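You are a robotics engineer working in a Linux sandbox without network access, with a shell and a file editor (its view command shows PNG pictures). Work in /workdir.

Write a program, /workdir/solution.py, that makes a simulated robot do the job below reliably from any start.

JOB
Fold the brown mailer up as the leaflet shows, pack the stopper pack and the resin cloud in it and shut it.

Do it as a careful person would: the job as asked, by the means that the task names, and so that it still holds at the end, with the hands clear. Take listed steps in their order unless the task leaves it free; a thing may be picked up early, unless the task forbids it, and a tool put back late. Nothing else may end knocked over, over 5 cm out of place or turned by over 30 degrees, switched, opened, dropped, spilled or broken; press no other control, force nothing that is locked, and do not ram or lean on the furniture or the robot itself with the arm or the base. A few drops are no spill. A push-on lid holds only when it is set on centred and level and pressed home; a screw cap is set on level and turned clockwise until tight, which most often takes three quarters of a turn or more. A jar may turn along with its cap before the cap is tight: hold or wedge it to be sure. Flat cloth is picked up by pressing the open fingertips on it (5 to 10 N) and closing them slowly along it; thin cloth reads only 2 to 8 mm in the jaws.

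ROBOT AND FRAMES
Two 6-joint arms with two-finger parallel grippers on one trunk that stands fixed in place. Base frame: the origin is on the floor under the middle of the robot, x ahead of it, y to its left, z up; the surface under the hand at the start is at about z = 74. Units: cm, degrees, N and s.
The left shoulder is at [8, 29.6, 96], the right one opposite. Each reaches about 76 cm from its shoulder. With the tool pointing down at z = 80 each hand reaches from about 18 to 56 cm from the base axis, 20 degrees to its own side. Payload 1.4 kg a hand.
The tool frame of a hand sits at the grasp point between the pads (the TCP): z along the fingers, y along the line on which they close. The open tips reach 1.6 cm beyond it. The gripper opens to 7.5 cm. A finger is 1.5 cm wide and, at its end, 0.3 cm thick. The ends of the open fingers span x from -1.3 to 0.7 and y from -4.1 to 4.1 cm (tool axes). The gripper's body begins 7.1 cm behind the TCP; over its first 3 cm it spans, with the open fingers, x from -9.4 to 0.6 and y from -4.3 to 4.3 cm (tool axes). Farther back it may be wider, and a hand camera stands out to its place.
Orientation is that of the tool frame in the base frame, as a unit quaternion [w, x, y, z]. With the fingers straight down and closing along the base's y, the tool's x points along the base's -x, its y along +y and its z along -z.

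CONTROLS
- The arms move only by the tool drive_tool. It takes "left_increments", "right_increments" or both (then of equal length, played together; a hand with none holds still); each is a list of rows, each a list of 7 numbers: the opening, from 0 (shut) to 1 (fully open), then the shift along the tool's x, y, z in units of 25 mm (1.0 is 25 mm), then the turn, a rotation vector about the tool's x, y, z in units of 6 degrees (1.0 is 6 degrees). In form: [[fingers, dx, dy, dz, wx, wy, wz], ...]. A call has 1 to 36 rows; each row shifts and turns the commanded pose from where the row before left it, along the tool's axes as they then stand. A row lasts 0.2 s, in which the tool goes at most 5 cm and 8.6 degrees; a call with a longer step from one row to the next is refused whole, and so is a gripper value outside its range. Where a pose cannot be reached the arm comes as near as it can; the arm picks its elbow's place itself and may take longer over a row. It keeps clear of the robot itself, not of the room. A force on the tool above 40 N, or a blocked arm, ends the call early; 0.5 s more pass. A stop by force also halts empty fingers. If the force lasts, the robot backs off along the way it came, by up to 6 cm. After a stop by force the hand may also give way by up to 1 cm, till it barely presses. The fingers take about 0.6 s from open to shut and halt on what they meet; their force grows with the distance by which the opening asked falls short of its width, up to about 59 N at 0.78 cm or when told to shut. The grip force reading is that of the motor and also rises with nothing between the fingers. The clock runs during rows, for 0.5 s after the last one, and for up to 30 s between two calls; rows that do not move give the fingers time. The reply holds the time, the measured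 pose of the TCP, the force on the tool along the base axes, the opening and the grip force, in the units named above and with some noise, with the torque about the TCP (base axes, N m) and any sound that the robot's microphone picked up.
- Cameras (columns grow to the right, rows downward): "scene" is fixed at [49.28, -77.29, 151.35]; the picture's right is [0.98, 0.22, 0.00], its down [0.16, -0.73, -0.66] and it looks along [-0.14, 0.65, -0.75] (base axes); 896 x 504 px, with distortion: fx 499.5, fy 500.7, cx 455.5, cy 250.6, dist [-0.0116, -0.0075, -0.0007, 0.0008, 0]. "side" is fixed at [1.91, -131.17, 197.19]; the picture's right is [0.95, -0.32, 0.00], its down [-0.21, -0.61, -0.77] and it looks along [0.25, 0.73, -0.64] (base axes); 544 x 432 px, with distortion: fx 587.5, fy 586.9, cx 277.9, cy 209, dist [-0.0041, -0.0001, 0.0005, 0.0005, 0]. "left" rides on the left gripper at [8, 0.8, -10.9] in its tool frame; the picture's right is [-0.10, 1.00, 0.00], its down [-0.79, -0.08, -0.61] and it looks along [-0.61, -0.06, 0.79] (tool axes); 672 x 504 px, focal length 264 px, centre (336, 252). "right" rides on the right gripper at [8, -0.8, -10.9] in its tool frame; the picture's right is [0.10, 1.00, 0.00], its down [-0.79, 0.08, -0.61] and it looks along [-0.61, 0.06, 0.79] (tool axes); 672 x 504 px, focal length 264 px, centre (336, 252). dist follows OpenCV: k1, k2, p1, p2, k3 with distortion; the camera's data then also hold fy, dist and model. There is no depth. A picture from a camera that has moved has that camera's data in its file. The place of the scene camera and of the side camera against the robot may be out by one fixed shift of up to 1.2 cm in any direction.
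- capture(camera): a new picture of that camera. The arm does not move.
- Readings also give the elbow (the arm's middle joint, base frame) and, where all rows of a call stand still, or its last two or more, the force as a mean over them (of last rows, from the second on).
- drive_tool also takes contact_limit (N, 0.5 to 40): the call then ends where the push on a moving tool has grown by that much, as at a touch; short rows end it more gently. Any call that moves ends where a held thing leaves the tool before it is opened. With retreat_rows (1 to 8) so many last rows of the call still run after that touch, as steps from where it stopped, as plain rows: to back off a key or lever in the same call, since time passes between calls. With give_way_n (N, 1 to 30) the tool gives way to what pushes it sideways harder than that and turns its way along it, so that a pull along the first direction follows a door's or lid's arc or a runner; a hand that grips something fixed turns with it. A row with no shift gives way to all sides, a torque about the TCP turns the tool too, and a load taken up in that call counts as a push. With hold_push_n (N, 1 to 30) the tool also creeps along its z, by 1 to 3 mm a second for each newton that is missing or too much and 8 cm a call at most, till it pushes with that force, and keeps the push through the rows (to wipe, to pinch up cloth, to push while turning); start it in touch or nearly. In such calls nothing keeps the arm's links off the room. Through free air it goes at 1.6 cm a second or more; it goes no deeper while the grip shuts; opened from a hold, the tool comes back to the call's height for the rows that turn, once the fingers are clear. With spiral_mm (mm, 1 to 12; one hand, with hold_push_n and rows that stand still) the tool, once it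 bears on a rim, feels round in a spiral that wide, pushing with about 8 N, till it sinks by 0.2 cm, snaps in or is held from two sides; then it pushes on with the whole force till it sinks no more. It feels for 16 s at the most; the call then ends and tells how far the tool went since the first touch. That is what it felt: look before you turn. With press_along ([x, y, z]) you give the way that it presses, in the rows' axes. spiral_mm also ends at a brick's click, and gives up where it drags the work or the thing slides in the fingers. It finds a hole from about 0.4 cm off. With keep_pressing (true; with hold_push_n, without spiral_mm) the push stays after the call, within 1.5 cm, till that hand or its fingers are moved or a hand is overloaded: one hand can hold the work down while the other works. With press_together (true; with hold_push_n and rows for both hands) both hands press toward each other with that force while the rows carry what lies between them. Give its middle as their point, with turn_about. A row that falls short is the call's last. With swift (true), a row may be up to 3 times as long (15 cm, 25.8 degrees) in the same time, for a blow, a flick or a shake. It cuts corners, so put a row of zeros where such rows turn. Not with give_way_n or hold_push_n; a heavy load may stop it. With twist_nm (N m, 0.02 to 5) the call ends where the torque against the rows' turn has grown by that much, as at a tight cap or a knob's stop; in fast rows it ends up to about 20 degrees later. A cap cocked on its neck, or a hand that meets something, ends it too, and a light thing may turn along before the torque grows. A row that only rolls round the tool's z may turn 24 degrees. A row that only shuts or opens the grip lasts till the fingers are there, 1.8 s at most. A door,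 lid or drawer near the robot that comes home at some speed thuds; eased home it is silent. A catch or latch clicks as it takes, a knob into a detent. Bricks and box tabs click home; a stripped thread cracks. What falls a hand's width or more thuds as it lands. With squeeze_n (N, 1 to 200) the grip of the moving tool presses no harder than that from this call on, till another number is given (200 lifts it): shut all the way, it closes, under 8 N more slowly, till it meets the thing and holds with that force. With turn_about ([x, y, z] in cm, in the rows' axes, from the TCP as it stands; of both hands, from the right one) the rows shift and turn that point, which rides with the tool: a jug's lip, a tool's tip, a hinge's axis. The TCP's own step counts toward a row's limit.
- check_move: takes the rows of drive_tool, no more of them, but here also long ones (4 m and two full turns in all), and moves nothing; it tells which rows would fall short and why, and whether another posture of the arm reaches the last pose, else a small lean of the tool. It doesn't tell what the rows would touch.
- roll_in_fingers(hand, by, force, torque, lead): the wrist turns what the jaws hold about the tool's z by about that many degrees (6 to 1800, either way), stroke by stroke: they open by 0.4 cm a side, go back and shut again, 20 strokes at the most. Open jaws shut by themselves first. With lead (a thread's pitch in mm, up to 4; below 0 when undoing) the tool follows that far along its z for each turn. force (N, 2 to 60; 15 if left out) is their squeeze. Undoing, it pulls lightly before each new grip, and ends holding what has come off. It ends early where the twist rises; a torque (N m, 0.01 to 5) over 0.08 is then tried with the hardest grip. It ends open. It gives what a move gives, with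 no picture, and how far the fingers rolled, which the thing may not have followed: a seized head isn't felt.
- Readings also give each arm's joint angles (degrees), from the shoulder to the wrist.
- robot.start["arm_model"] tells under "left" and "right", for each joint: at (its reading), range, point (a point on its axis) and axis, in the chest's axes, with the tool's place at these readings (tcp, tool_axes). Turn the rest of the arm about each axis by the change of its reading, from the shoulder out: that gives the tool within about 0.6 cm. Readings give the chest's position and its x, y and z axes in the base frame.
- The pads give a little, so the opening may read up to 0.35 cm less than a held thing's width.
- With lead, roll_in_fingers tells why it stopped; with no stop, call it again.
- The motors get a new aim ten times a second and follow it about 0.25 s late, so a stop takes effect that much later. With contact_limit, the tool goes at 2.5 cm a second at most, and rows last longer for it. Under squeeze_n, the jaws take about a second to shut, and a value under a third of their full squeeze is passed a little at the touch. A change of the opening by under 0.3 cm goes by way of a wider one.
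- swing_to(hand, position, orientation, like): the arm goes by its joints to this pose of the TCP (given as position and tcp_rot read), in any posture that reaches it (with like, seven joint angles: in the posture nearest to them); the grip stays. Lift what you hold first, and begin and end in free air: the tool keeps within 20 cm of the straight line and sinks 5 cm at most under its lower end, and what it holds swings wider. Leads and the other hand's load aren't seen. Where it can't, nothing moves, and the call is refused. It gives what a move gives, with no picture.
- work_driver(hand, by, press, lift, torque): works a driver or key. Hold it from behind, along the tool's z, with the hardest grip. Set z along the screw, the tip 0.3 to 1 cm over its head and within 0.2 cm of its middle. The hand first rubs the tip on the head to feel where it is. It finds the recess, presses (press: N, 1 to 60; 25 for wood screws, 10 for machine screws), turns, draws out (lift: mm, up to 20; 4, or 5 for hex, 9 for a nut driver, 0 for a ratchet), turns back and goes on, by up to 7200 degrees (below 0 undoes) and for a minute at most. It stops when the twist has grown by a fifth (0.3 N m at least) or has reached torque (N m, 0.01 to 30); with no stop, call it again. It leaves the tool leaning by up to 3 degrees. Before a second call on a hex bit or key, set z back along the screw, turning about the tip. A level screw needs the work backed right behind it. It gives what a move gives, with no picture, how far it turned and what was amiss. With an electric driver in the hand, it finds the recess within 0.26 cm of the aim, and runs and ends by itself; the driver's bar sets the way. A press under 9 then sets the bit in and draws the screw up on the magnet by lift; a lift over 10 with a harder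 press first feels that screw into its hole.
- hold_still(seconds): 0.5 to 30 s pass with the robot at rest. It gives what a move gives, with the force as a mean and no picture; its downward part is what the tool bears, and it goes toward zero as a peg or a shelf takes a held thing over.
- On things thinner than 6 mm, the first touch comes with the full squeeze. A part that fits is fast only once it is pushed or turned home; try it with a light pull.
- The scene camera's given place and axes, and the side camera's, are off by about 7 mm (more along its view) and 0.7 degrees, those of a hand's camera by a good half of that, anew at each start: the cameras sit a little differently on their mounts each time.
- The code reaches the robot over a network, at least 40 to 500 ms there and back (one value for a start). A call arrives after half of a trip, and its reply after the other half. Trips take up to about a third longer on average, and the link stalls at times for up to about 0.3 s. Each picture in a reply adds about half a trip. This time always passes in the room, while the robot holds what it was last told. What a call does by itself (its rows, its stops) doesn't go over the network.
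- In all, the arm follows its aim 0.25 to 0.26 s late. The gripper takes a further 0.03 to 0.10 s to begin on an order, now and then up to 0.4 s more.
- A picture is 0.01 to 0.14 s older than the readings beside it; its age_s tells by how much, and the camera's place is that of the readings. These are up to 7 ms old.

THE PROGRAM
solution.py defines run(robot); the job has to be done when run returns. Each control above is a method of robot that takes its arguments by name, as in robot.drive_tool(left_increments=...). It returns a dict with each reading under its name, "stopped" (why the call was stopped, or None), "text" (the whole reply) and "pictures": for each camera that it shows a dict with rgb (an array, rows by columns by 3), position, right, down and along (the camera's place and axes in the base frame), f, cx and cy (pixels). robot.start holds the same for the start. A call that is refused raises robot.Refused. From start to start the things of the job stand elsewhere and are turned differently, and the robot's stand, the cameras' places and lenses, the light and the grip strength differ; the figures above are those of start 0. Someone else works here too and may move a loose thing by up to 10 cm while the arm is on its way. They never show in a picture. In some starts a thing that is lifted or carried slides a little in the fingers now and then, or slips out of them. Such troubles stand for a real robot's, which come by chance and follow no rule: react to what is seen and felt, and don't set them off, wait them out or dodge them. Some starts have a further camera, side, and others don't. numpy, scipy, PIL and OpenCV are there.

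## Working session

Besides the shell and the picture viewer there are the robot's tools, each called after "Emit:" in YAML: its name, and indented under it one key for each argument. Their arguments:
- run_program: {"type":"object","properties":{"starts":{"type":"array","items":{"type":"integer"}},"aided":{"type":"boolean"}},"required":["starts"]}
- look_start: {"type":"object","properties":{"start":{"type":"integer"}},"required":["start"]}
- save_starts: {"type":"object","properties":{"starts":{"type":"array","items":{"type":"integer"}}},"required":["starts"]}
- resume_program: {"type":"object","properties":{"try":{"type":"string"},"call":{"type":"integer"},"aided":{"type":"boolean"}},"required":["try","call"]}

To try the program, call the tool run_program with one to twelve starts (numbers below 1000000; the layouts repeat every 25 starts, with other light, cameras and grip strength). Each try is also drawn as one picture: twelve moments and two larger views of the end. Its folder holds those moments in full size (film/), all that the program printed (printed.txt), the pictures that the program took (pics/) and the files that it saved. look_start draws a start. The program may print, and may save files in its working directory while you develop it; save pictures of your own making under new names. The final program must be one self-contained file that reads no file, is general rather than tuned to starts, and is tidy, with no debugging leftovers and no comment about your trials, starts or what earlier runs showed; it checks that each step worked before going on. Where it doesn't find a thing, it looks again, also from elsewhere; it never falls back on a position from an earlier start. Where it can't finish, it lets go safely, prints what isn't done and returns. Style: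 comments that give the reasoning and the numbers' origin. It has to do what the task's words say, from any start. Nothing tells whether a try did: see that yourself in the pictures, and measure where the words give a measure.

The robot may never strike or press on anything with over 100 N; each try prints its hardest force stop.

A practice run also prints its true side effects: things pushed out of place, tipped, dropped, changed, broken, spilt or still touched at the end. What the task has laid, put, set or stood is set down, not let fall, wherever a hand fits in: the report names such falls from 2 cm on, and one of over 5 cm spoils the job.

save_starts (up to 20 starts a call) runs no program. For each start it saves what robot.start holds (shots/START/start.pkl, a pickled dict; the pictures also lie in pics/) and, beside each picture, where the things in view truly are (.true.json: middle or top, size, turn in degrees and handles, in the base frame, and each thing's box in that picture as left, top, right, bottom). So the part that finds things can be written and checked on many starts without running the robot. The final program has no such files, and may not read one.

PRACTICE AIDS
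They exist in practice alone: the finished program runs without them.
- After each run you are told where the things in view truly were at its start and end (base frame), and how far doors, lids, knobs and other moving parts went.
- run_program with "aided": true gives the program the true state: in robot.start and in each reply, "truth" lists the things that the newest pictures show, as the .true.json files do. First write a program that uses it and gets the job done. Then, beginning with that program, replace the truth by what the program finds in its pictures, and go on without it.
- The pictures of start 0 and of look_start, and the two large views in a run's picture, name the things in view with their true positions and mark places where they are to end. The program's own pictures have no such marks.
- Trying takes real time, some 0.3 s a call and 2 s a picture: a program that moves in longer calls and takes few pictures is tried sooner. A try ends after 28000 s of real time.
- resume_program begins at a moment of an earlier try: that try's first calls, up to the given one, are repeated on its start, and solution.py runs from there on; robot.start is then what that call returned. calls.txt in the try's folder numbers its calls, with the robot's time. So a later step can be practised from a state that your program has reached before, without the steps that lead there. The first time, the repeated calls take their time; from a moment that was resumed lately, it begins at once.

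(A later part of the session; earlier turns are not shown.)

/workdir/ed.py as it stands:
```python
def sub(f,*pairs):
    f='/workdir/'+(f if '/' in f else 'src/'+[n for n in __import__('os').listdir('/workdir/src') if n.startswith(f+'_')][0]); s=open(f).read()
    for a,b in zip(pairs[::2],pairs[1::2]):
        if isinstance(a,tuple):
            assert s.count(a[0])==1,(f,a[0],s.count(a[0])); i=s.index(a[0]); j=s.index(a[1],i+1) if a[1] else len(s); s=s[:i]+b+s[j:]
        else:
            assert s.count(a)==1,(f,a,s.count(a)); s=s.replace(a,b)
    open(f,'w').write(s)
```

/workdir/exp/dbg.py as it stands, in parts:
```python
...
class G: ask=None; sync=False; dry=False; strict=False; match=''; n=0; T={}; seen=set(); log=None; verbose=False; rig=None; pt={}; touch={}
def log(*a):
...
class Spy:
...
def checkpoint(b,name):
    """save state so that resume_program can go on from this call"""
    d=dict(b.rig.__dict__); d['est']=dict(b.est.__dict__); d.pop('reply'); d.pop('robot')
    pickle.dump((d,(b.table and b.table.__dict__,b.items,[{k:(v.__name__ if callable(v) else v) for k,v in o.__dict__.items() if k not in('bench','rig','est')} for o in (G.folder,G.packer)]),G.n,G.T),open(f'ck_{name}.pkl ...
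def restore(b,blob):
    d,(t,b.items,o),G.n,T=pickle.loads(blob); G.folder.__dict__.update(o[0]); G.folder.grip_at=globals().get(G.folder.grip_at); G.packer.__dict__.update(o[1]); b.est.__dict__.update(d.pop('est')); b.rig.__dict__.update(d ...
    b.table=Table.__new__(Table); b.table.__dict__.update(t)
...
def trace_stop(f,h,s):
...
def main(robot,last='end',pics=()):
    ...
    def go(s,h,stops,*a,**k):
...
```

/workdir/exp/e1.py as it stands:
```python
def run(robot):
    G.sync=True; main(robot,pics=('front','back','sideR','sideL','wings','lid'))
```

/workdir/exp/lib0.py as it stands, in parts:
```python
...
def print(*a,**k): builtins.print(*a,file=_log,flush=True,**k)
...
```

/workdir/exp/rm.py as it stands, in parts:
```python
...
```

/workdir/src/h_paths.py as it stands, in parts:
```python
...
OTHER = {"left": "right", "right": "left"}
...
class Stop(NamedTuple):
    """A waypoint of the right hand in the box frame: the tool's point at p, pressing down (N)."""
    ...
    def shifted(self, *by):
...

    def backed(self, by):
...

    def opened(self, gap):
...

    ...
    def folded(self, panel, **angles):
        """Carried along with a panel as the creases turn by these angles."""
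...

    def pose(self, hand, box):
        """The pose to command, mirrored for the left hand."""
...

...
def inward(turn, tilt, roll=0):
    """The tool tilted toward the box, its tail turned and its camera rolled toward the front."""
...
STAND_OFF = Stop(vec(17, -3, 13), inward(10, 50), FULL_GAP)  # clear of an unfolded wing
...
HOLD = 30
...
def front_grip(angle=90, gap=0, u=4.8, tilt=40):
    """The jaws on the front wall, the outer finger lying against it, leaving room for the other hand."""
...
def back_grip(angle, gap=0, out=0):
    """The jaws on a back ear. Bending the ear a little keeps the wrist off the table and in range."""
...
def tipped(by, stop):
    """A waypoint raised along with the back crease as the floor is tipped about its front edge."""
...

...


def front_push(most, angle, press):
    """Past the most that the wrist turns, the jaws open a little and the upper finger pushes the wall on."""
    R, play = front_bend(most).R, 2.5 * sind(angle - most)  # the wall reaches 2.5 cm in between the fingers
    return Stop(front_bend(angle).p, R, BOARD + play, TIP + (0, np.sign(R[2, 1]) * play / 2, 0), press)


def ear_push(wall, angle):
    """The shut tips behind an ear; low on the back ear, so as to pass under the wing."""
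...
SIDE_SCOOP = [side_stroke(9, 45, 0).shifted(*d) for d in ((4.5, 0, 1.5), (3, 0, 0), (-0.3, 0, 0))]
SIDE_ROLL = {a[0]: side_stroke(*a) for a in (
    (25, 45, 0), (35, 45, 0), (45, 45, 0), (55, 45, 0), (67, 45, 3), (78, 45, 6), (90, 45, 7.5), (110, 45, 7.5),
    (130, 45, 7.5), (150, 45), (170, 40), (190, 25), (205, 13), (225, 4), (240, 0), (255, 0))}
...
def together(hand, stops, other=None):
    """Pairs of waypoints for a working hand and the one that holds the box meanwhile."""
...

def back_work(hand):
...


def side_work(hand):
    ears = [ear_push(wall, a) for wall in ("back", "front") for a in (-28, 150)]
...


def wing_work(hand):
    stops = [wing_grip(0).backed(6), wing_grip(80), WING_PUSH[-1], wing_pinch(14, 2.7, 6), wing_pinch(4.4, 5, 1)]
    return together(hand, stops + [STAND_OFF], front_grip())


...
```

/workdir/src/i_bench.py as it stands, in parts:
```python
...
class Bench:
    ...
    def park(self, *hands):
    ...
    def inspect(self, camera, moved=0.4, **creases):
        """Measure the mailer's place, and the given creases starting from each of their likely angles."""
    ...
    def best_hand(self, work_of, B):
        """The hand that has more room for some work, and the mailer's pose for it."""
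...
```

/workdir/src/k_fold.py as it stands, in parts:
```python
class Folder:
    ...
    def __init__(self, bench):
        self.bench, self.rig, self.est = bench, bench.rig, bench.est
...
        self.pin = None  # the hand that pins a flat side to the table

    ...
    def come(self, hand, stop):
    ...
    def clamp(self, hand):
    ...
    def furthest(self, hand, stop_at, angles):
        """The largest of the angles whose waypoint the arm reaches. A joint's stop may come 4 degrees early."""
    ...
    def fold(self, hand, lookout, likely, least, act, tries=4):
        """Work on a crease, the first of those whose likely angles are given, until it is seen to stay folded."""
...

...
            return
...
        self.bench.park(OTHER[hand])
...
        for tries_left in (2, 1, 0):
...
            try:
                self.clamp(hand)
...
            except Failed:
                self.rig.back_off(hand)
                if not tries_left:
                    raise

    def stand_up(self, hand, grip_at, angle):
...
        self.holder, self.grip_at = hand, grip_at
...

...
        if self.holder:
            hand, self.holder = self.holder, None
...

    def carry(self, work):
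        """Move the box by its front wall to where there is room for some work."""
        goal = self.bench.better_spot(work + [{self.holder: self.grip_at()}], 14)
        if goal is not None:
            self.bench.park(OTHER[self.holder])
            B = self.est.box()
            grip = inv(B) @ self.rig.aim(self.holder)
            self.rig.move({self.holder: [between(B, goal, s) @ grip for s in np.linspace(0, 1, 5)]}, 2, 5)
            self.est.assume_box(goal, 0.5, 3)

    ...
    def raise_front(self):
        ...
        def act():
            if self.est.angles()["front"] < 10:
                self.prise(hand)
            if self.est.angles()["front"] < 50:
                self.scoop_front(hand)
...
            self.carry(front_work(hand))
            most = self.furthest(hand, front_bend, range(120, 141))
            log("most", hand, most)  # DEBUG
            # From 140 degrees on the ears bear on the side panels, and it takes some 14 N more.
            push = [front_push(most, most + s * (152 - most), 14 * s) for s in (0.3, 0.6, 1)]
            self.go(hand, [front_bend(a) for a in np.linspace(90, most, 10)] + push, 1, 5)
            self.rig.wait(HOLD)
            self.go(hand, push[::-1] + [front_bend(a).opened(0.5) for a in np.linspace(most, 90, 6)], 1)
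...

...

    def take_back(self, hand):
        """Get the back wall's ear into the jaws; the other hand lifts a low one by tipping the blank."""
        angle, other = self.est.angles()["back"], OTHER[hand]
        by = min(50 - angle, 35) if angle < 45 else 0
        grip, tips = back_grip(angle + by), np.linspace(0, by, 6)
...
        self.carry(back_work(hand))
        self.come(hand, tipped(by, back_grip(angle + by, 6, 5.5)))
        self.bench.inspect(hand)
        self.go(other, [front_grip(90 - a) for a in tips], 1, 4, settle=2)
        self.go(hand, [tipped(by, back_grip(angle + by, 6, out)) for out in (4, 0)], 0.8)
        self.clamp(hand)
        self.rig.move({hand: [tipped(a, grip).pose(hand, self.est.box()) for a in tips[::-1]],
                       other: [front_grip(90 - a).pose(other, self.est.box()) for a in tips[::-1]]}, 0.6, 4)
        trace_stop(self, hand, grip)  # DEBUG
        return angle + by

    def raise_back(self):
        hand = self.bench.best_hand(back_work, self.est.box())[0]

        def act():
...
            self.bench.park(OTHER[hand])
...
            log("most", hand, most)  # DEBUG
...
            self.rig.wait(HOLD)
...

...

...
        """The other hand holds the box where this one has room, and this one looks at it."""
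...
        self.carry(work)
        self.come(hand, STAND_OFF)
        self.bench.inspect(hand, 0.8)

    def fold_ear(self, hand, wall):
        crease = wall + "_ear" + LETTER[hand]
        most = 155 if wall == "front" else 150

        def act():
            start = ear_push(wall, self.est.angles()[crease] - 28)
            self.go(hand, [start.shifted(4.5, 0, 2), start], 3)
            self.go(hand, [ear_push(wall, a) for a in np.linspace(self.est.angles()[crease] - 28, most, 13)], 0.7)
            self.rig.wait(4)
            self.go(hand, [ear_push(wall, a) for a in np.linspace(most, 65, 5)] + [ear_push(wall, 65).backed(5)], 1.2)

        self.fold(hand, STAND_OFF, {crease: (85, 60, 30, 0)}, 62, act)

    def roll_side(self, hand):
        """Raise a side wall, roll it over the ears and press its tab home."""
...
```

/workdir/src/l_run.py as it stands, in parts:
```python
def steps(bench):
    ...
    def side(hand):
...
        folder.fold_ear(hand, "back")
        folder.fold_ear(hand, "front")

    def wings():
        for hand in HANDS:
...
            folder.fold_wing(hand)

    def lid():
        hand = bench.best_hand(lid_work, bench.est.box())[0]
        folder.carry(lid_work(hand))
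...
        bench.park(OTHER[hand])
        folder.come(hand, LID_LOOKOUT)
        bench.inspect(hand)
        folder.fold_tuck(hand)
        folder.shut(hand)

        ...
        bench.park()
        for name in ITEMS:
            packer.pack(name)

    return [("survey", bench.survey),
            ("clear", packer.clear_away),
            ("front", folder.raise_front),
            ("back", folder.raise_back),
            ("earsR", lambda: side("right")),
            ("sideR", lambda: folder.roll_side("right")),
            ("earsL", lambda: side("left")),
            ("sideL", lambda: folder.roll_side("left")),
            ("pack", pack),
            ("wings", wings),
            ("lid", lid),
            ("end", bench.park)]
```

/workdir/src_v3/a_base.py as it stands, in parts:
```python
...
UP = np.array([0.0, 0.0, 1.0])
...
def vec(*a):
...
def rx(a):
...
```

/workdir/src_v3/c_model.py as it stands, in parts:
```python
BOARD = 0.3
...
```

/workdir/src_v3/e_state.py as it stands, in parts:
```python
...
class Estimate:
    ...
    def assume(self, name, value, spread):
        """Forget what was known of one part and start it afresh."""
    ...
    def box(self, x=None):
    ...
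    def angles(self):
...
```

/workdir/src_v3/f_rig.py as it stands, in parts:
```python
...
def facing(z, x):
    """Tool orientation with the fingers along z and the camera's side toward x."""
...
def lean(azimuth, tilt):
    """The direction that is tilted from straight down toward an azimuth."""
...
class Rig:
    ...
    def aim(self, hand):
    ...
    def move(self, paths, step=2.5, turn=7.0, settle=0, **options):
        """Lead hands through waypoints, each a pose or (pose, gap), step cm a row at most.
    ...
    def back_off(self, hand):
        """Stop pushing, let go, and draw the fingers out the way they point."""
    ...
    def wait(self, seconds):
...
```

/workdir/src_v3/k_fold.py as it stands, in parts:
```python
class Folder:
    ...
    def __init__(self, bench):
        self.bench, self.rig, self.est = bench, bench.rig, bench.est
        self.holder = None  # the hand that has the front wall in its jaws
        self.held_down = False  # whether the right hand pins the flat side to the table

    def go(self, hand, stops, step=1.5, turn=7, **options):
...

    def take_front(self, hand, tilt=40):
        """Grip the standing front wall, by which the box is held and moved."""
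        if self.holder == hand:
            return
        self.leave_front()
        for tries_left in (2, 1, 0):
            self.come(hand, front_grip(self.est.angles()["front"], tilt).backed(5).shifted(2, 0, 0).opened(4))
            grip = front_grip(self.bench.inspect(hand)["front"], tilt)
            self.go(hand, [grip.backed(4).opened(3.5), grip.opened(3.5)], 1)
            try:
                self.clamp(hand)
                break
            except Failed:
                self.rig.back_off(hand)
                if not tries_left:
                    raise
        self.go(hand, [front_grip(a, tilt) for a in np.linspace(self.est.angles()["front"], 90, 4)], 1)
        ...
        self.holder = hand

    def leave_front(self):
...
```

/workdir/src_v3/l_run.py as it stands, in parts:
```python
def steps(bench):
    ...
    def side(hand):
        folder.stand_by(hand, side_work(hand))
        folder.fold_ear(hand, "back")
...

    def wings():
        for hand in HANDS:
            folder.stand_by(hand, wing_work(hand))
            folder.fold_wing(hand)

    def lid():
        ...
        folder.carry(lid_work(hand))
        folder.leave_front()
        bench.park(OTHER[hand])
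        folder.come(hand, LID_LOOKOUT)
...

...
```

```bash
cd /workdir; cat > /tmp/e.py <<'EOF'
from ed import sub
sub('h',('def back_press(','def front_push('),
'''def lid_grip(angle=95, gap=0):
    """The jaws across a wing onto the lid. The back wall rests at 81 degrees, too low for its ears to
    pass under the side walls; bending the lid's crease by 7 degrees holds it at 88."""
    flat = Stop(vec(6.8, 15.65, BOARD / 2), facing(lean(210, 90), (0, -1, 0)), gap)
    return flat.folded("lid", back=min(angle, 88), lid=max(angle - 88, 0))


''',
('def back_work(','def wing_work('),
'''def back_work(hand):
    return (together(hand, [back_grip(132)]) + together(hand, [tipped(35, back_grip(35, 6, 5))], front_grip(55))
            + together(hand, [back_grip(35)], front_grip()))


def side_work(hand):
    ears = [ear_push(wall, a) for wall in ("back", "front") for a in (-28, 150)]
    return together(hand, ears + SIDE_SCOOP[:2] + [SIDE_ROLL[a] for a in (45, 90, 150, 190, 255)] + [STAND_OFF], lid_grip())


''')
sub('k',
'''        self.holder = None  # the hand that has the front wall in its jaws
        self.grip_at = front_grip  # its waypoint for each angle of that wall
''','''        self.holder = None  # the hand that holds the box by a wall
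        self.grip_at = None  # its waypoint for each angle of that wall
''',
('    def take_front(','    def carry('),
'''    def take_hold(self, hand, grip_at):
        """Grip a standing wall, by which the box is then held and moved."""
        if (self.holder, self.grip_at) == (hand, grip_at):
            return
        self.let_go()
        self.bench.park(OTHER[hand])
        wall, depth = ("back", 8) if grip_at is lid_grip else ("front", 4)
        for tries_left in (2, 1, 0):
            self.come(hand, grip_at(self.est.angles()[wall]).backed(depth + 1).shifted(2, 0, 0).opened(4))
            angle = self.bench.inspect(hand)[wall]
            self.go(hand, [grip_at(angle).backed(by).opened(3.5) for by in (depth, 0)], 1)
            try:
                self.clamp(hand)
                return self.stand_up(hand, grip_at, angle)
            except Failed:
                self.rig.back_off(hand)
                if not tries_left:
                    raise

    def stand_up(self, hand, grip_at, angle):
        self.go(hand, [grip_at(a) for a in np.linspace(angle, 88, 5)] + [grip_at()], 1)
        self.holder, self.grip_at = hand, grip_at
        for crease, held in ({"back": 88, "lid": 7} if grip_at is lid_grip else {"front": 90}).items():
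            self.est.assume(crease, held, 2)

    def let_go(self):
        if self.holder:
            hand, self.holder = self.holder, None
            if self.grip_at is lid_grip:
                self.go(hand, [lid_grip(85)], 0.5)
                self.est.assume("back", 85, 4)
                self.est.assume("lid", 0, 2)
            out = self.rig.aim(hand) @ pose(-(9 if self.grip_at is lid_grip else 6) * UP)
            self.rig.move({hand: [(None, 3.5), out]}, 1.5)

''',
'''            self.take_front(hand, front_bend)''','''            self.take_hold(hand, front_bend)''',
'''np.linspace(most, 90, 6)], 1)
            self.leave_front()''','''np.linspace(most, 90, 6)], 1)
            self.let_go()''',
('    def take_back(','    def fold_ear('),
'''    def take_back(self, hand):
        """Get the back wall's ear into the jaws; the other hand lifts a low one by tipping the blank."""
        angle, other = self.est.angles()["back"], OTHER[hand]
        by = min(50 - angle, 35) if angle < 45 else 0
        grip, tips = back_grip(angle + by), np.linspace(0, by, 6)
        self.take_hold(other, front_grip)
        self.carry(back_work(hand))
        self.come(hand, tipped(by, back_grip(angle + by, 6, 5.5)))
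        self.bench.inspect(hand)
        self.go(other, [front_grip(90 - a) for a in tips], 1, 4, settle=2)
        self.go(hand, [tipped(by, back_grip(angle + by, 6, out)) for out in (4, 0)], 0.8)
        self.clamp(hand)
        self.rig.move({hand: [tipped(a, grip).pose(hand, self.est.box()) for a in tips[::-1]],
                       other: [front_grip(90 - a).pose(other, self.est.box()) for a in tips[::-1]]}, 0.6, 4)
        trace_stop(self, hand, grip)  # DEBUG
        return angle + by

    def raise_back(self):
        hand = self.bench.best_hand(back_work, self.est.box())[0]

        def act():
            self.go(hand, [back_grip(a) for a in np.linspace(self.take_back(hand), 90, 6)], 1, 5)
            self.est.assume("back", 90, 5)
            self.let_go()
            self.bench.park(OTHER[hand])
            most = self.furthest(hand, back_grip, range(120, 143))
            log("most", hand, most)  # DEBUG
            self.go(hand, [back_grip(a) for a in np.linspace(90, most, 6)], 1, 5)
            self.rig.wait(HOLD)
            self.go(hand, [back_grip(a, 0.5) for a in np.linspace(most, 84, 6)] + [back_grip(84, 3), back_grip(84, 3, 5)], 1)

        self.fold(hand, STAND_OFF, {"back": (80, 60, 40, 20, 2)}, 76, act)

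    def stand_by(self, hand, grip_at, work):
        """The other hand holds the box where this one has room, and this one looks at it."""
        self.take_hold(OTHER[hand], grip_at)
        self.carry(work)
        self.come(hand, STAND_OFF)
        self.bench.inspect(hand, 0.8)

''')
sub('l','folder.stand_by(hand, side_work(hand))','folder.stand_by(hand, lid_grip, side_work(hand))','folder.stand_by(hand, wing_work(hand))','folder.stand_by(hand, front_grip, wing_work(hand))',
'''        folder.leave_front()
        bench.park(OTHER''','''        folder.let_go()
        bench.park(OTHER''','''        folder.leave_front()
        bench.park()''','''        folder.let_go()
        bench.park()''',
('            ("earsL"','            ("pack", pack)'),
'''            ("earsR", lambda: side("right")),
            ("sideR", lambda: folder.roll_side("right")),
            ("earsL", lambda: side("left")),
            ("sideL", lambda: folder.roll_side("left")),
''')
sub('exp/dbg.py',"[{k:v for k,v in o.__dict__.items() if k not in('bench','rig','est','grip_at')}","[{k:(v.__name__ if callable(v) else v) for k,v in o.__dict__.items() if k not in('bench','rig','est')}",
"G.folder.__dict__.update(o[0]);","G.folder.__dict__.update(o[0]); G.folder.grip_at=globals().get(G.folder.grip_at);")
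EOF
python3 /tmp/e.py && ./mk exp/e1.py && python3 - <<'EOF'
exec(open('/workdir/exp/rm.py').read())
print(lid_grip().p, lid_grip().R.round(2), (rx(5)@inward(0,60)).round(2))
EOF
./drys 0 3 11 19 20 24
```

```text
[ 6.8   5.   10.63] [[ 0.5  -0.   -0.87]
 [ 0.08 -1.    0.04]
 [-0.86 -0.09 -0.5 ]] [[ 0.5  -0.   -0.87]
 [ 0.08 -1.    0.04]
 [-0.86 -0.09 -0.5 ]]
3 [653s cpu39] @survey spot[ 36 8 -30]:-29 grip stopper pack 14 left 0 35 grip to [30. 58.] 10.5 grip resin cloud 6 left 180 0 grip to [16. 52.] 10.3 @clear spot[ 36 8 -30]:-29 route right 36 26 !! close 26 0.3 route right 1968 22 !! close 34 -4.2 most left 140 @front most left 142 @sideL grip stopper pack 14 left 0 29 grip resin cloud 14 left 180 23 !! close 153 1.0 @pack spot[ 42 18 -70]:9 spot[ 42 18 -85]:10 @end
0 [638s cpu49] @survey spot[ 42 6 -125]:3 grip resin cloud 14 left 0 0 grip to [34. 44.] 8.5 @clear spot[ 42 6 -125]:3 most left 140 @front most left 142 @sideL grip stopper pack 14 right 180 23 grip resin cloud 14 left 0 35 @pack spot[ 46 6 -85]:10 spot[ 46 6 -90]:10 @end
11 [635s cpu24] @survey spot[ 46 -6 -45]:-2 spot[ 42 -16 -65]:-3 spot[ 44 -14 -45]:4 spot[ 48 -6 -65]:4 spot[ 38 -16 -105]:-9 spot[ 46 -6 -75]:-2 spot[ 46 -6 -80]:-4 grip stopper pack 14 right 0 23 grip to [ 36. -34.] 8.9 @clear spot[ 46 -6 -45]:-2 spot[ 42 -16 -65]:-3 spot[ 46 -6 -45]:-2 spot[ 46 -10 -50]:4 spot[ 48 -8 -55]:6 spot[ 46 -12 -45]:7 most left 140 @front spot[ 48 -6 -65]:4 spot[ 42 -8 -95]:-10 spot[ 48 -6 -65]:4 most left 142 @sideL grip stopper pack 14 right 0 29 grip resin cloud 14 left 180 29 @pack spot[ 50 -10 -90]:10 spot[ 50 -10 -100]:10 @end
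19 [664s cpu38] @survey spot[ 44 22 -55]:11 spot[ 36 8 -30]:-29 spot[ 42 20 -60]:11 spot[ 44 16 -100]:6 grip stopper pack 1 left 180 48 grip stopper pack 14 left 180 35 grip to [56. 60.] 9.2 @clear spot[ 44 22 -55]:11 spot[ 36 8 -30]:-29 spot[ 44 22 -55]:11 most left 140 @front spot[ 42 20 -60]:11 spot[ 44 16 -100]:6 spot[ 42 20 -60]:11 most left 142 @sideL grip stopper pack 14 left 180 35 grip resin cloud 14 left 180 35 !! close 157 -1.2 @pack spot[ 44 20 -65]:10 spot[ 44 20 -90]:10 @wings spot[ 42 18 -130]:6 @end
20 [647s cpu31] @survey spot[ 34 0 -40]:-14 grip stopper pack 14 right 180 35 grip to [ 64. -16.] 5.9 grip resin cloud 7 left 180 0 grip to [20. 46.] 12.9 @clear spot[ 34 0 -40]:-14 !! close 48 1.2 !! close 49 1.5 most left 140 !! close 59 1.2 @front most left 142 @sideL grip stopper pack 14 right 180 35 grip resin cloud 14 left 180 29 !! close 152 0.0 @pack spot[ 44 6 -75]:10 spot[ 44 6 -85]:10 @end
24 [658s cpu29] @survey spot[ 46 0 -50]:9 spot[ 34 2 -45]:-15 grip stopper pack 14 left 180 35 grip to [28. 60.] 9.6 @clear spot[ 46 0 -50]:9 spot[ 34 2 -45]:-15 spot[ 46 0 -50]:9 most left 140 @front most left 142 @sideL grip stopper pack 14 left 180 35 grip resin cloud 14 left 0 23 !! close 151 1.0 @pack spot[ 44 8 -75]:10 spot[ 44 8 -85]:10 @end
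```

```bash
cd /workdir; export OMP_NUM_THREADS=1; ./dry 3 v | grep -v "^\." | sed -n 1,40p | cut -c1-150
```

```text
SURVEY edge 46 32 [0, 0] [0.02 0.1 ] [-0.01  0.08] [0.05 0.1 ]
0 STATE 41.8 30.9 -25 m
0 item stopper pack [54.5  6.9] 0
0 item resin cloud [15.2 49.8] 0
CHECKPOINT survey call 0 clock 0
spot [ 42.  31. -25.] -> [ 44.  14. -55.] 12 -78
spot [ 42.  31. -25.] -> [ 36.   8. -30.] -29 -161
spot [ 44.  14. -55.] -> [ 40.  20. -50.] 18 13
spot [ 40.  20. -50.] -> [ 42.  16. -60.] 15 3
spot [ 40.  20. -50.] -> [  44.   14. -100.] 16 -144
spot [ 42.  16. -60.] -> [ 44.  14. -85.] 17 -25
spot [ 42.  16. -60.] -> [ 38.  20. -70.] 17 -27
grip stopper pack 14 left 0 35
grip to [30. 58.] 10.5
grip resin cloud 6 left 180 0
grip to [16. 52.] 10.3
CHECKPOINT clear call 24 clock 52.6
spot [ 42.  31. -25.] -> [ 44.  14. -55.] 12 -78
spot [ 42.  31. -25.] -> [ 36.   8. -30.] -29 -161
== fold front 0
== fold front 0
spot [ 42.  31. -25.] -> [ 44.  14. -55.] 12 -78
slide [10.   0.   0.2] [-10.    0.    0.2]
route right 36 26
!! close 26 0.3
spot [ 44.  14. -55.] -> [ 44.  14. -55.] 12 12
route right 1968 22
!! close 34 -4.2








spot [ 44.  14. -55.] -> [ 44.  14. -55.] 12 12
```

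```bash
cd /workdir; cat > /tmp/e.py <<'EOF'
from ed import sub
sub('i','''            return min(room, 14) + min(np.linalg.norm(p - q), 17) - 2''','''            crossed = max(0, *(R[1, 3] - L[1, 3] for L, R in zip(lefts, rights)))
            return min(room, 14) + min(np.linalg.norm(p - q), 17) - crossed - 2''')
EOF
python3 /tmp/e.py; cat > exp/e1.py <<'EOF'
def run(robot):
    G.sync=True; main(robot,pics=('back','earsR','sideR','sideL','wings','lid'))
EOF
./mk exp/e1.py; ./drys 3 23
```

```text
3 [653s cpu34] @survey spot[ 36 8 -30]:-29 grip stopper pack 14 left 0 35 grip to [30. 58.] 10.5 grip resin cloud 6 left 180 0 grip to [16. 52.] 10.3 @clear spot[ 36 8 -30]:-29 !! close 29 1.4 most left 140 @front most left 142 @sideL grip stopper pack 14 left 0 29 grip resin cloud 14 left 180 23 !! close 153 1.0 @pack spot[ 42 18 -70]:9 spot[ 42 18 -85]:10 @end
23 [636s cpu44] @survey grip stopper pack 14 right 0 29 grip to [ 48. -36.] 10.2 grip resin cloud 14 left 0 12 grip to [28. 26.] 10.0 @clear most right 140 @front most right 142 @sideL grip stopper pack 14 right 0 35 grip resin cloud 14 left 0 29 @pack spot[ 44 -2 -95]:10 @end
```

Emit:
run_program:
  starts: [0,2,3,11,13,20]
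  aided: true

```text
start 0: the program ran to its end; ended at 404 s after 186 calls; force stops 0; side effects: mailer front is still touched; picture: runs/064_start0/film.png
truly, at the start (base frame, cm): brown mailer middle [44.7, 9.5, 74.1], turned -96.0 degrees; stopper pack middle [35.6, -30.9, 75.0], turned 92.0 degrees; brown mailer inside top [45.1, 9.5, 74.3], turned -96.0 degrees; resin cloud middle [40.2, 46.5, 74.9], turned -17.0 degrees; brown mailer right front ear middle [35.5, -0.4, 74.1], turned to -0.0 degrees (shut 90.0, open 0.0); brown mailer left front ear middle [37.7, 21.0, 74.1], turned to -0.0 degrees (shut 90.0, open 0.0); brown mailer right wall top middle [43.2, -5.9, 74.1], turned to -0.0 degrees (shut 90.0, open 0.0); brown mailer right outer wall middle [43.5, -2.4, 74.1], turned to -0.0 degrees (shut 90.0, open 0.0); brown mailer right inner wall middle [42.9, -9.3, 74.1], turned to -0.0 degrees (shut 90.0, open 0.0); brown mailer front wall middle [36.5, 10.3, 74.1], turned to 0.0 degrees (shut 90.0, open 0.0); brown mailer left outer wall middle [45.9, 21.5, 74.1], turned to -0.0 degrees (shut 90.0, open 0.0); brown mailer left wall top middle [46.3, 24.9, 74.1], turned to -0.0 degrees (shut 90.0, open 0.0); brown mailer left inner wall middle [46.6, 28.3, 74.1], turned to -0.0 degrees (shut 90.0, open 0.0); brown mailer right back ear middle [51.8, -2.0, 74.1], turned to 0.0 degrees (shut 90.0, open 0.0); brown mailer left back ear middle [53.9, 19.4, 74.1], turned to 0.0 degrees (shut 90.0, open 0.0); brown mailer back wall middle [53.0, 8.7, 74.1], turned to -0.0 degrees (shut 90.0, open 0.0)
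truly, at the end (base frame, cm): brown mailer middle [46.6, 9.4, 74.2], turned -53.0 degrees; stopper pack middle [35.6, -30.9, 75.0], turned 92.0 degrees; brown mailer inside top [46.9, 9.6, 74.3], turned -53.0 degrees; resin cloud middle [37.0, 43.9, 74.9], turned -10.0 degrees; brown mailer right front ear middle [48.9, -2.4, 77.1], turned to -1.1 degrees (shut 90.0, open 0.0); brown mailer front wall middle [42.5, 6.2, 77.3], turned to 88.7 degrees (shut 90.0, open 0.0); brown mailer right outer wall middle [53.8, -0.2, 74.2], turned to 0.7 degrees (shut 90.0, open 0.0); brown mailer right wall top middle [55.9, -3.0, 74.2], turned to 0.2 degrees (shut 90.0, open 0.0); brown mailer left front ear middle [36.0, 14.8, 77.2], turned to -1.1 degrees (shut 90.0, open 0.0); brown mailer right inner wall middle [58.0, -5.7, 74.2], turned to 0.3 degrees (shut 90.0, open 0.0); brown mailer left inner wall middle [35.3, 24.4, 74.3], turned to 0.3 degrees (shut 90.0, open 0.0); brown mailer left wall top middle [37.3, 21.7, 74.3], turned to -0.2 degrees (shut 90.0, open 0.0); brown mailer right back ear middle [59.6, 5.7, 74.2], turned to 0.7 degrees (shut 90.0, open 0.0); brown mailer left outer wall middle [39.4, 18.9, 74.3], turned to 0.0 degrees (shut 90.0, open 0.0); brown mailer back wall middle [53.3, 14.4, 74.2], turned to -0.0 degrees (shut 90.0, open 0.0); brown mailer left back ear middle [46.7, 22.9, 74.3], turned to 0.6 degrees (shut 90.0, open 0.0)
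truly, parts that move: brown mailer right front ear turns from 90 (shut) to 0 (open) degrees: -0 at the start, -10.1 to 0.2 on the way, -1.1 at the end; brown mailer left front ear turns from 90 (shut) to 0 (open) degrees: -0 at the start, -10.1 to 0.1 on the way, -1.1 at the end; brown mailer right wall top turns from 90 (shut) to 0 (open) degrees: -0 at the start, -0.2 to 0.4 on the way, 0.2 at the end; brown mailer right outer wall turns from 90 (shut) to 0 (open) degrees: -0 at the start, -1.1 to 0.8 on the way, 0.7 at the end; brown mailer right inner wall turns from 90 (shut) to 0 (open) degrees: -0 at the start, -0 to 0.9 on the way, 0.3 at the end; brown mailer front wall turns from 90 (shut) to 0 (open) degrees: 0 at the start, 0 to 141.3 on the way, 88.7 at the end; brown mailer left outer wall turns from 90 (shut) to 0 (open) degrees: -0 at the start, -0.2 to 0.8 on the way, 0 at the end; brown mailer left wall top turns from 90 (shut) to 0 (open) degrees: -0 at the start, -0.6 to -0 on the way, -0.2 at the end

start 2: the program ran to its end; ended at 326 s after 159 calls; force stops 0; side effects: mailer front is still touched; picture: runs/064_start2/film.png
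truly, at the start (base frame, cm): brown mailer middle [47.2, -2.8, 74.2], turned -55.0 degrees; stopper pack middle [42.5, -36.8, 75.0], turned 175.0 degrees; brown mailer inside top [47.5, -2.6, 74.3], turned -55.0 degrees; resin cloud middle [41.0, 30.4, 74.9], turned -33.0 degrees; brown mailer left inner wall middle [36.3, 12.6, 74.2], turned to -0.0 degrees (shut 90.0, open 0.0); brown mailer left wall top middle [38.3, 9.8, 74.2], turned to -0.0 degrees (shut 90.0, open 0.0); brown mailer left outer wall middle [40.3, 7.0, 74.2], turned to 0.0 degrees (shut 90.0, open 0.0); brown mailer left front ear middle [34.4, 1.3, 74.2], turned to -0.0 degrees (shut 90.0, open 0.0); brown mailer left back ear middle [47.7, 10.7, 74.2], turned to -0.0 degrees (shut 90.0, open 0.0); brown mailer front wall middle [40.5, -7.6, 74.2], turned to -0.0 degrees (shut 90.0, open 0.0); brown mailer left lid wing middle [54.9, 14.8, 74.2], turned to -0.0 degrees (shut 90.0, open 0.0); brown mailer back wall middle [54.0, 2.0, 74.2], turned to -0.0 degrees (shut 90.0, open 0.0); brown mailer right front ear middle [46.7, -16.3, 74.2], turned to -0.0 degrees (shut 90.0, open 0.0); brown mailer lid middle [60.7, 6.7, 74.2], turned to -0.0 degrees (shut 90.0, open 0.0); brown mailer right outer wall middle [54.1, -12.6, 74.2], turned to 0.0 degrees (shut 90.0, open 0.0); brown mailer right wall top middle [56.1, -15.5, 74.2], turned to -0.0 degrees (shut 90.0, open 0.0)
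truly, at the end (base frame, cm): brown mailer middle [48.2, 1.5, 74.5], turned -68.0 degrees; stopper pack middle [42.5, -36.8, 75.0], turned 175.0 degrees; brown mailer inside top [48.6, 1.7, 74.7], turned -68.0 degrees; resin cloud middle [40.9, 37.4, 74.9], turned 11.0 degrees; brown mailer right front ear middle [47.5, -10.5, 77.1], turned to -1.1 degrees (shut 90.0, open 0.0); brown mailer front wall middle [43.4, -0.6, 77.6], turned to 89.1 degrees (shut 90.0, open 0.0); brown mailer right outer wall middle [52.8, -9.6, 74.2], turned to 2.5 degrees (shut 90.0, open 0.0); brown mailer right wall top middle [54.1, -12.8, 74.2], turned to 0.0 degrees (shut 90.0, open 0.0); brown mailer left front ear middle [39.3, 9.3, 78.0], turned to -1.0 degrees (shut 90.0, open 0.0); brown mailer left inner wall middle [41.0, 18.9, 75.4], turned to -0.0 degrees (shut 90.0, open 0.0); brown mailer left wall top middle [42.3, 15.8, 75.2], turned to -0.0 degrees (shut 90.0, open 0.0); brown mailer right inner wall middle [55.4, -15.9, 74.2], turned to 0.1 degrees (shut 90.0, open 0.0); brown mailer left outer wall middle [43.6, 12.6, 75.1], turned to -0.0 degrees (shut 90.0, open 0.0); brown mailer right back ear middle [59.8, -5.3, 74.2], turned to 2.3 degrees (shut 90.0, open 0.0); brown mailer back wall middle [55.9, 4.7, 74.5], turned to -0.0 degrees (shut 90.0, open 0.0); brown mailer left back ear middle [51.6, 14.6, 75.0], turned to 0.2 degrees (shut 90.0, open 0.0)
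truly, parts that move: brown mailer left inner wall turns from 90 (shut) to 0 (open) degrees: -0 at the start, -0 to -0 on the way, -0 at the end; brown mailer left wall top turns from 90 (shut) to 0 (open) degrees: -0 at the start, -0 to -0 on the way, -0 at the end; brown mailer left outer wall turns from 90 (shut) to 0 (open) degrees: 0 at the start, 0 to 0.2 on the way, -0 at the end; brown mailer left front ear turns from 90 (shut) to 0 (open) degrees: -0 at the start, -11.3 to 0.4 on the way, -1 at the end; brown mailer left back ear turns from 90 (shut) to 0 (open) degrees: -0 at the start, -0 to 0.2 on the way, 0.2 at the end; brown mailer front wall turns from 90 (shut) to 0 (open) degrees: -0 at the start, -0 to 141.9 on the way, 89.1 at the end; brown mailer left lid wing turns from 90 (shut) to 0 (open) degrees: -0 at the start, -0 to 0.2 on the way, 0.2 at the end; brown mailer back wall turns from 90 (shut) to 0 (open) degrees: -0 at the start, -0.2 to 1.5 on the way, -0 at the end

start 3: the program ran to its end; ended at 110 s after 62 calls; force stops 0; side effects: none; picture: runs/064_start3/film.png
truly, at the start (base frame, cm): brown mailer middle [41.8, 30.9, 74.1], turned -25.0 degrees; stopper pack middle [54.5, 6.9, 75.0], turned 42.0 degrees; brown mailer inside top [41.9, 31.3, 74.3], turned -25.0 degrees; resin cloud middle [15.2, 49.8, 74.9], turned -90.0 degrees; brown mailer left inner wall middle [24.7, 39.1, 74.1], turned to -0.0 degrees (shut 90.0, open 0.0); brown mailer left lid wing middle [39.8, 50.1, 74.1], turned to 0.0 degrees (shut 90.0, open 0.0); brown mailer left back ear middle [35.5, 42.9, 74.1], turned to 0.0 degrees (shut 90.0, open 0.0); brown mailer left wall top middle [27.8, 37.6, 74.1], turned to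 -0.0 degrees (shut 90.0, open 0.0); brown mailer left outer wall middle [30.9, 36.1, 74.1], turned to -0.0 degrees (shut 90.0, open 0.0); brown mailer lid middle [48.8, 45.8, 74.1], turned to -0.0 degrees (shut 90.0, open 0.0); brown mailer tuck flap middle [52.2, 52.8, 74.1], turned to -0.0 degrees (shut 90.0, open 0.0); brown mailer left front ear middle [28.5, 28.2, 74.1], turned to -0.0 degrees (shut 90.0, open 0.0); brown mailer back wall middle [45.3, 38.4, 74.1], turned to -0.0 degrees (shut 90.0, open 0.0)
truly, at the end (base frame, cm): brown mailer middle [41.8, 30.9, 74.1], turned -25.0 degrees; stopper pack middle [28.4, 51.8, 75.0], turned 9.0 degrees; brown mailer inside top [41.9, 31.3, 74.3], turned -25.0 degrees; resin cloud middle [6.9, 51.2, 74.9], turned -90.0 degrees; brown mailer left inner wall middle [24.7, 39.1, 74.1], turned to -0.0 degrees (shut 90.0, open 0.0); brown mailer left wall top middle [27.8, 37.6, 74.1], turned to -0.0 degrees (shut 90.0, open 0.0); brown mailer left outer wall middle [30.9, 36.1, 74.1], turned to -0.0 degrees (shut 90.0, open 0.0); brown mailer left back ear middle [35.5, 42.9, 74.1], turned to 0.0 degrees (shut 90.0, open 0.0); brown mailer left front ear middle [28.5, 28.2, 74.1], turned to -0.0 degrees (shut 90.0, open 0.0); brown mailer left lid wing middle [39.8, 50.1, 74.1], turned to 0.0 degrees (shut 90.0, open 0.0); brown mailer back wall middle [45.3, 38.4, 74.1], turned to -0.0 degrees (shut 90.0, open 0.0); brown mailer front wall middle [38.2, 23.5, 74.1], turned to 0.0 degrees (shut 90.0, open 0.0)
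truly, parts that move: brown mailer left inner wall turns from 90 (shut) to 0 (open) degrees: -0 at the start, -0 to -0 on the way, -0 at the end; brown mailer left lid wing turns from 90 (shut) to 0 (open) degrees: 0 at the start, 0 to 0 on the way, 0 at the end; brown mailer left back ear turns from 90 (shut) to 0 (open) degrees: 0 at the start, 0 to 0 on the way, 0 at the end; brown mailer left wall top turns from 90 (shut) to 0 (open) degrees: -0 at the start, -0 to -0 on the way, -0 at the end; brown mailer left outer wall turns from 90 (shut) to 0 (open) degrees: -0 at the start, -0 to -0 on the way, -0 at the end; brown mailer lid turns from 90 (shut) to 0 (open) degrees: -0 at the start, -0 to -0 on the way, -0 at the end; brown mailer tuck flap turns from 90 (shut) to 0 (open) degrees: -0 at the start, -0 to -0 on the way, -0 at the end; brown mailer left front ear turns from 90 (shut) to 0 (open) degrees: -0 at the start, -0 to -0 on the way, -0 at the end

start 11: the program ran to its end; ended at 379 s after 183 calls; force stops 0; side effects: mailer front is still touched; picture: runs/064_start11/film.png
truly, at the start (base frame, cm): brown mailer middle [37.0, 1.4, 74.1], turned -61.0 degrees; stopper pack middle [40.5, -29.9, 75.0], turned 90.0 degrees; brown mailer inside top [37.3, 1.6, 74.3], turned -61.0 degrees; resin cloud middle [39.6, 31.8, 74.9], turned -162.0 degrees; long gold ray middle [30.9, -55.7, 74.6], turned 93.0 degrees; long gold ray middle [36.1, -55.7, 74.6], turned 88.0 degrees; brown mailer left outer wall middle [31.1, 11.8, 74.1], turned to -0.0 degrees (shut 90.0, open 0.0); brown mailer left wall top middle [29.4, 14.9, 74.1], turned to -0.0 degrees (shut 90.0, open 0.0); brown mailer left inner wall middle [27.7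, 17.8, 74.1], turned to -0.0 degrees (shut 90.0, open 0.0); round mirror middle [42.5, -43.0, 74.7], turned -90.0 degrees; brown mailer left back ear middle [38.8, 14.8, 74.1], turned to 0.0 degrees (shut 90.0, open 0.0); brown mailer left front ear middle [24.6, 6.7, 74.1], turned to -0.0 degrees (shut 90.0, open 0.0); long gold ray middle [41.0, -55.7, 74.6], turned 91.0 degrees; brown mailer back wall middle [44.2, 5.5, 74.1], turned to -0.0 degrees (shut 90.0, open 0.0); brown mailer front wall middle [29.8, -2.7, 74.1], turned to 0.0 degrees (shut 90.0, open 0.0); long gold ray middle [46.1, -55.7, 74.6], turned 87.0 degrees
truly, at the end (base frame, cm): brown mailer middle [43.1, 4.5, 74.2], turned -60.0 degrees; stopper pack middle [51.3, -33.5, 75.0], turned -4.0 degrees; brown mailer inside top [43.5, 4.7, 74.4], turned -60.0 degrees; resin cloud middle [49.3, 40.0, 74.9], turned -166.0 degrees; brown mailer right front ear middle [43.9, -7.5, 77.1], turned to -1.2 degrees (shut 90.0, open 0.0); brown mailer front wall middle [38.7, 1.9, 77.4], turned to 89.5 degrees (shut 90.0, open 0.0); brown mailer right outer wall middle [49.1, -5.9, 74.2], turned to 0.8 degrees (shut 90.0, open 0.0); brown mailer right wall top middle [50.8, -9.0, 74.2], turned to -0.1 degrees (shut 90.0, open 0.0); brown mailer left front ear middle [33.3, 11.2, 77.4], turned to -1.2 degrees (shut 90.0, open 0.0); brown mailer right inner wall middle [52.5, -11.9, 74.2], turned to 0.0 degrees (shut 90.0, open 0.0); brown mailer left inner wall middle [33.8, 20.9, 74.5], turned to 0.0 degrees (shut 90.0, open 0.0); brown mailer left wall top middle [35.5, 18.0, 74.4], turned to 0.1 degrees (shut 90.0, open 0.0); brown mailer right back ear middle [55.5, -0.8, 74.2], turned to 0.8 degrees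 (shut 90.0, open 0.0); brown mailer left outer wall middle [37.2, 14.9, 74.4], turned to -0.0 degrees (shut 90.0, open 0.0); brown mailer back wall middle [50.4, 8.6, 74.2], turned to -0.0 degrees (shut 90.0, open 0.0); brown mailer left back ear middle [44.9, 17.9, 74.4], turned to 0.2 degrees (shut 90.0, open 0.0)
truly, parts that move: brown mailer left outer wall turns from 90 (shut) to 0 (open) degrees: -0 at the start, -0.2 to 0.3 on the way, -0 at the end; brown mailer left wall top turns from 90 (shut) to 0 (open) degrees: -0 at the start, -0 to 0.2 on the way, 0.1 at the end; brown mailer left inner wall turns from 90 (shut) to 0 (open) degrees: -0 at the start, -0 to 0.1 on the way, 0 at the end; brown mailer left back ear turns from 90 (shut) to 0 (open) degrees: 0 at the start, 0 to 0.2 on the way, 0.2 at the end; brown mailer left front ear turns from 90 (shut) to 0 (open) degrees: -0 at the start, -11.3 to -0 on the way, -1.2 at the end; brown mailer back wall turns from 90 (shut) to 0 (open) degrees: -0 at the start, -0.2 to 1.7 on the way, -0 at the end; brown mailer front wall turns from 90 (shut) to 0 (open) degrees: 0 at the start, 0 to 141.9 on the way, 89.5 at the end; brown mailer right front ear turns from 90 (shut) to 0 (open) degrees: -0 at the start, -11.3 to -0 on the way, -1.2 at the end

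start 13: the program ran to its end; ended at 420 s after 203 calls; force stops 0; side effects: mailer front is still touched; picture: runs/064_start13/film.png
truly, at the start (base frame, cm): brown mailer middle [47.3, -7.7, 74.1], turned -101.0 degrees; stopper pack middle [42.9, -22.7, 75.3], turned -6.0 degrees; brown mailer inside top [47.7, -7.7, 74.3], turned -101.0 degrees; resin cloud middle [70.4, 22.3, 74.9], turned 56.0 degrees; brown mailer right front ear middle [37.2, -16.7, 74.2], turned to -0.0 degrees (shut 90.0, open 0.0); brown mailer left front ear middle [41.3, 4.4, 74.1], turned to -0.0 degrees (shut 90.0, open 0.0); brown mailer right wall top middle [44.3, -22.9, 74.1], turned to 0.0 degrees (shut 90.0, open 0.0); brown mailer right inner wall middle [43.6, -26.2, 74.1], turned to 0.0 degrees (shut 90.0, open 0.0); brown mailer right outer wall middle [45.0, -19.4, 74.1], turned to -0.0 degrees (shut 90.0, open 0.0); brown mailer front wall middle [39.2, -6.1, 74.2], turned to -0.0 degrees (shut 90.0, open 0.0); brown mailer left wall top middle [50.2, 7.5, 74.1], turned to 0.0 degrees (shut 90.0, open 0.0); brown mailer left outer wall middle [49.6, 4.1, 74.1], turned to -0.0 degrees (shut 90.0, open 0.0); brown mailer left inner wall middle [50.9, 10.9, 74.1], turned to 0.0 degrees (shut 90.0, open 0.0); brown mailer right back ear middle [53.2, -19.8, 74.2], turned to -0.0 degrees (shut 90.0, open 0.0); brown mailer back wall middle [55.4, -9.3, 74.1], turned to -0.0 degrees (shut 90.0, open 0.0); brown mailer left back ear middle [57.3, 1.3, 74.1], turned to 0.0 degrees (shut 90.0, open 0.0)
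truly, at the end (base frame, cm): brown mailer middle [46.7, 2.0, 74.3], turned -66.0 degrees; stopper pack middle [48.0, -37.7, 75.0], turned -11.0 degrees; brown mailer inside top [47.0, 2.2, 74.5], turned -66.0 degrees; resin cloud middle [64.3, 32.3, 74.9], turned 1.0 degrees; brown mailer right front ear middle [46.4, -10.0, 77.2], turned to -1.2 degrees (shut 90.0, open 0.0); brown mailer front wall middle [42.0, -0.2, 77.5], turned to 88.9 degrees (shut 90.0, open 0.0); brown mailer right outer wall middle [51.6, -8.9, 74.2], turned to 1.0 degrees (shut 90.0, open 0.0); brown mailer right wall top middle [53.1, -12.1, 74.2], turned to 0.1 degrees (shut 90.0, open 0.0); brown mailer left front ear middle [37.5, 9.6, 77.5], turned to -1.2 degrees (shut 90.0, open 0.0); brown mailer right inner wall middle [54.5, -15.2, 74.2], turned to 0.1 degrees (shut 90.0, open 0.0); brown mailer left inner wall middle [38.9, 19.2, 74.6], turned to 0.3 degrees (shut 90.0, open 0.0); brown mailer left wall top middle [40.3, 16.1, 74.6], turned to -0.3 degrees (shut 90.0, open 0.0); brown mailer right back ear middle [58.5, -4.4, 74.2], turned to 1.3 degrees (shut 90.0, open 0.0); brown mailer left outer wall middle [41.7, 13.0, 74.5], turned to -0.0 degrees (shut 90.0, open 0.0); brown mailer back wall middle [54.3, 5.4, 74.3], turned to 0.1 degrees (shut 90.0, open 0.0); brown mailer left back ear middle [49.7, 15.2, 74.5], turned to 0.3 degrees (shut 90.0, open 0.0)
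truly, parts that move: brown mailer right front ear turns from 90 (shut) to 0 (open) degrees: -0 at the start, -10.8 to 0.2 on the way, -1.2 at the end; brown mailer left front ear turns from 90 (shut) to 0 (open) degrees: -0 at the start, -10.8 to 0.1 on the way, -1.2 at the end; brown mailer right wall top turns from 90 (shut) to 0 (open) degrees: 0 at the start, -0.1 to 0.1 on the way, 0.1 at the end; brown mailer right inner wall turns from 90 (shut) to 0 (open) degrees: 0 at the start, 0 to 0.4 on the way, 0.1 at the end; brown mailer right outer wall turns from 90 (shut) to 0 (open) degrees: -0 at the start, -0.1 to 1.2 on the way, 1 at the end; brown mailer front wall turns from 90 (shut) to 0 (open) degrees: -0 at the start, -0 to 141.7 on the way, 88.9 at the end; brown mailer left wall top turns from 90 (shut) to 0 (open) degrees: 0 at the start, -0.6 to 0 on the way, -0.3 at the end; brown mailer left outer wall turns from 90 (shut) to 0 (open) degrees: -0 at the start, -0 to 0.3 on the way, -0 at the end

start 20: the program ran to its end; ended at 292 s after 122 calls; force stops 0; side effects: none; picture: runs/064_start20/film.png
truly, at the start (base frame, cm): brown mailer middle [32.9, 18.0, 74.1], turned -38.0 degrees; stopper pack middle [53.7, -5.9, 75.0], turned 179.0 degrees; brown mailer inside top [33.1, 18.3, 74.3], turned -38.0 degrees; resin cloud middle [19.7, 46.2, 74.9], turned -151.0 degrees; brown mailer left lid wing middle [35.2, 37.1, 74.1], turned to 0.0 degrees (shut 90.0, open 0.0); brown mailer left back ear middle [29.5, 31.1, 74.1], turned to 0.0 degrees (shut 90.0, open 0.0); brown mailer lid middle [43.1, 30.9, 74.1], turned to -0.0 degrees (shut 90.0, open 0.0); brown mailer tuck flap middle [47.9, 37.0, 74.1],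 turned to -0.0 degrees (shut 90.0, open 0.0); brown mailer back wall middle [38.1, 24.6, 74.1], turned to -0.0 degrees (shut 90.0, open 0.0); brown mailer left outer wall middle [23.5, 25.5, 74.1], turned to -0.0 degrees (shut 90.0, open 0.0); brown mailer left wall top middle [20.7, 27.6, 74.1], turned to -0.0 degrees (shut 90.0, open 0.0); brown mailer left inner wall middle [18.1, 29.7, 74.1], turned to -0.0 degrees (shut 90.0, open 0.0); brown mailer right lid wing middle [50.9, 24.7, 74.1], turned to 0.0 degrees (shut 90.0, open 0.0); brown mailer right back ear middle [46.4, 17.8, 74.1], turned to 0.0 degrees (shut 90.0, open 0.0); brown mailer left front ear middle [19.4, 18.3, 74.1], turned to -0.0 degrees (shut 90.0, open 0.0); brown mailer front wall middle [27.8, 11.5, 74.1], turned to -0.0 degrees (shut 90.0, open 0.0)
truly, at the end (base frame, cm): brown mailer middle [39.0, 13.9, 74.2], turned -31.0 degrees; stopper pack middle [62.3, -15.3, 75.0], turned -165.0 degrees; brown mailer inside top [39.2, 14.3, 74.3], turned -31.0 degrees; resin cloud middle [19.7, 45.4, 74.9], turned 162.0 degrees; brown mailer left inner wall middle [22.8, 23.6, 74.2], turned to 0.0 degrees (shut 90.0, open 0.0); brown mailer left wall top middle [25.7, 21.9, 74.2], turned to 0.0 degrees (shut 90.0, open 0.0); brown mailer left front ear middle [27.0, 14.7, 77.2], turned to -1.3 degrees (shut 90.0, open 0.0); brown mailer left outer wall middle [28.7, 20.1, 74.2], turned to 0.0 degrees (shut 90.0, open 0.0); brown mailer left back ear middle [34.0, 26.5, 74.2], turned to 1.2 degrees (shut 90.0, open 0.0); brown mailer left lid wing middle [38.8, 33.2, 74.2], turned to 1.2 degrees (shut 90.0, open 0.0); brown mailer front wall middle [36.2, 9.3, 77.3], turned to 84.1 degrees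 (shut 90.0, open 0.0); brown mailer back wall middle [43.3, 21.1, 74.1], turned to 0.2 degrees (shut 90.0, open 0.0); brown mailer lid middle [47.4, 28.1, 74.2], turned to 0.3 degrees (shut 90.0, open 0.0); brown mailer right front ear middle [45.4, 3.7, 77.2], turned to -1.3 degrees (shut 90.0, open 0.0); brown mailer tuck flap middle [51.4, 34.7, 74.2], turned to 0.3 degrees (shut 90.0, open 0.0); brown mailer right back ear middle [52.4, 15.5, 74.2], turned to 0.3 degrees (shut 90.0, open 0.0)
truly, parts that move: brown mailer left lid wing turns from 90 (shut) to 0 (open) degrees: 0 at the start, 0 to 1.2 on the way, 1.2 at the end; brown mailer left back ear turns from 90 (shut) to 0 (open) degrees: 0 at the start, 0 to 2 on the way, 1.2 at the end; brown mailer lid turns from 90 (shut) to 0 (open) degrees: -0 at the start, -0 to 0.3 on the way, 0.3 at the end; brown mailer tuck flap turns from 90 (shut) to 0 (open) degrees: -0 at the start, -0 to 0.4 on the way, 0.3 at the end; brown mailer back wall turns from 90 (shut) to 0 (open) degrees: -0 at the start, -0.4 to 0.7 on the way, 0.2 at the end; brown mailer left outer wall turns from 90 (shut) to 0 (open) degrees: -0 at the start, -0.2 to 2.2 on the way, 0 at the end; brown mailer left wall top turns from 90 (shut) to 0 (open) degrees: -0 at the start, -0 to 0.1 on the way, 0 at the end; brown mailer left inner wall turns from 90 (shut) to 0 (open) degrees: -0 at the start, -0 to 0.1 on the way, 0 at the end
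```

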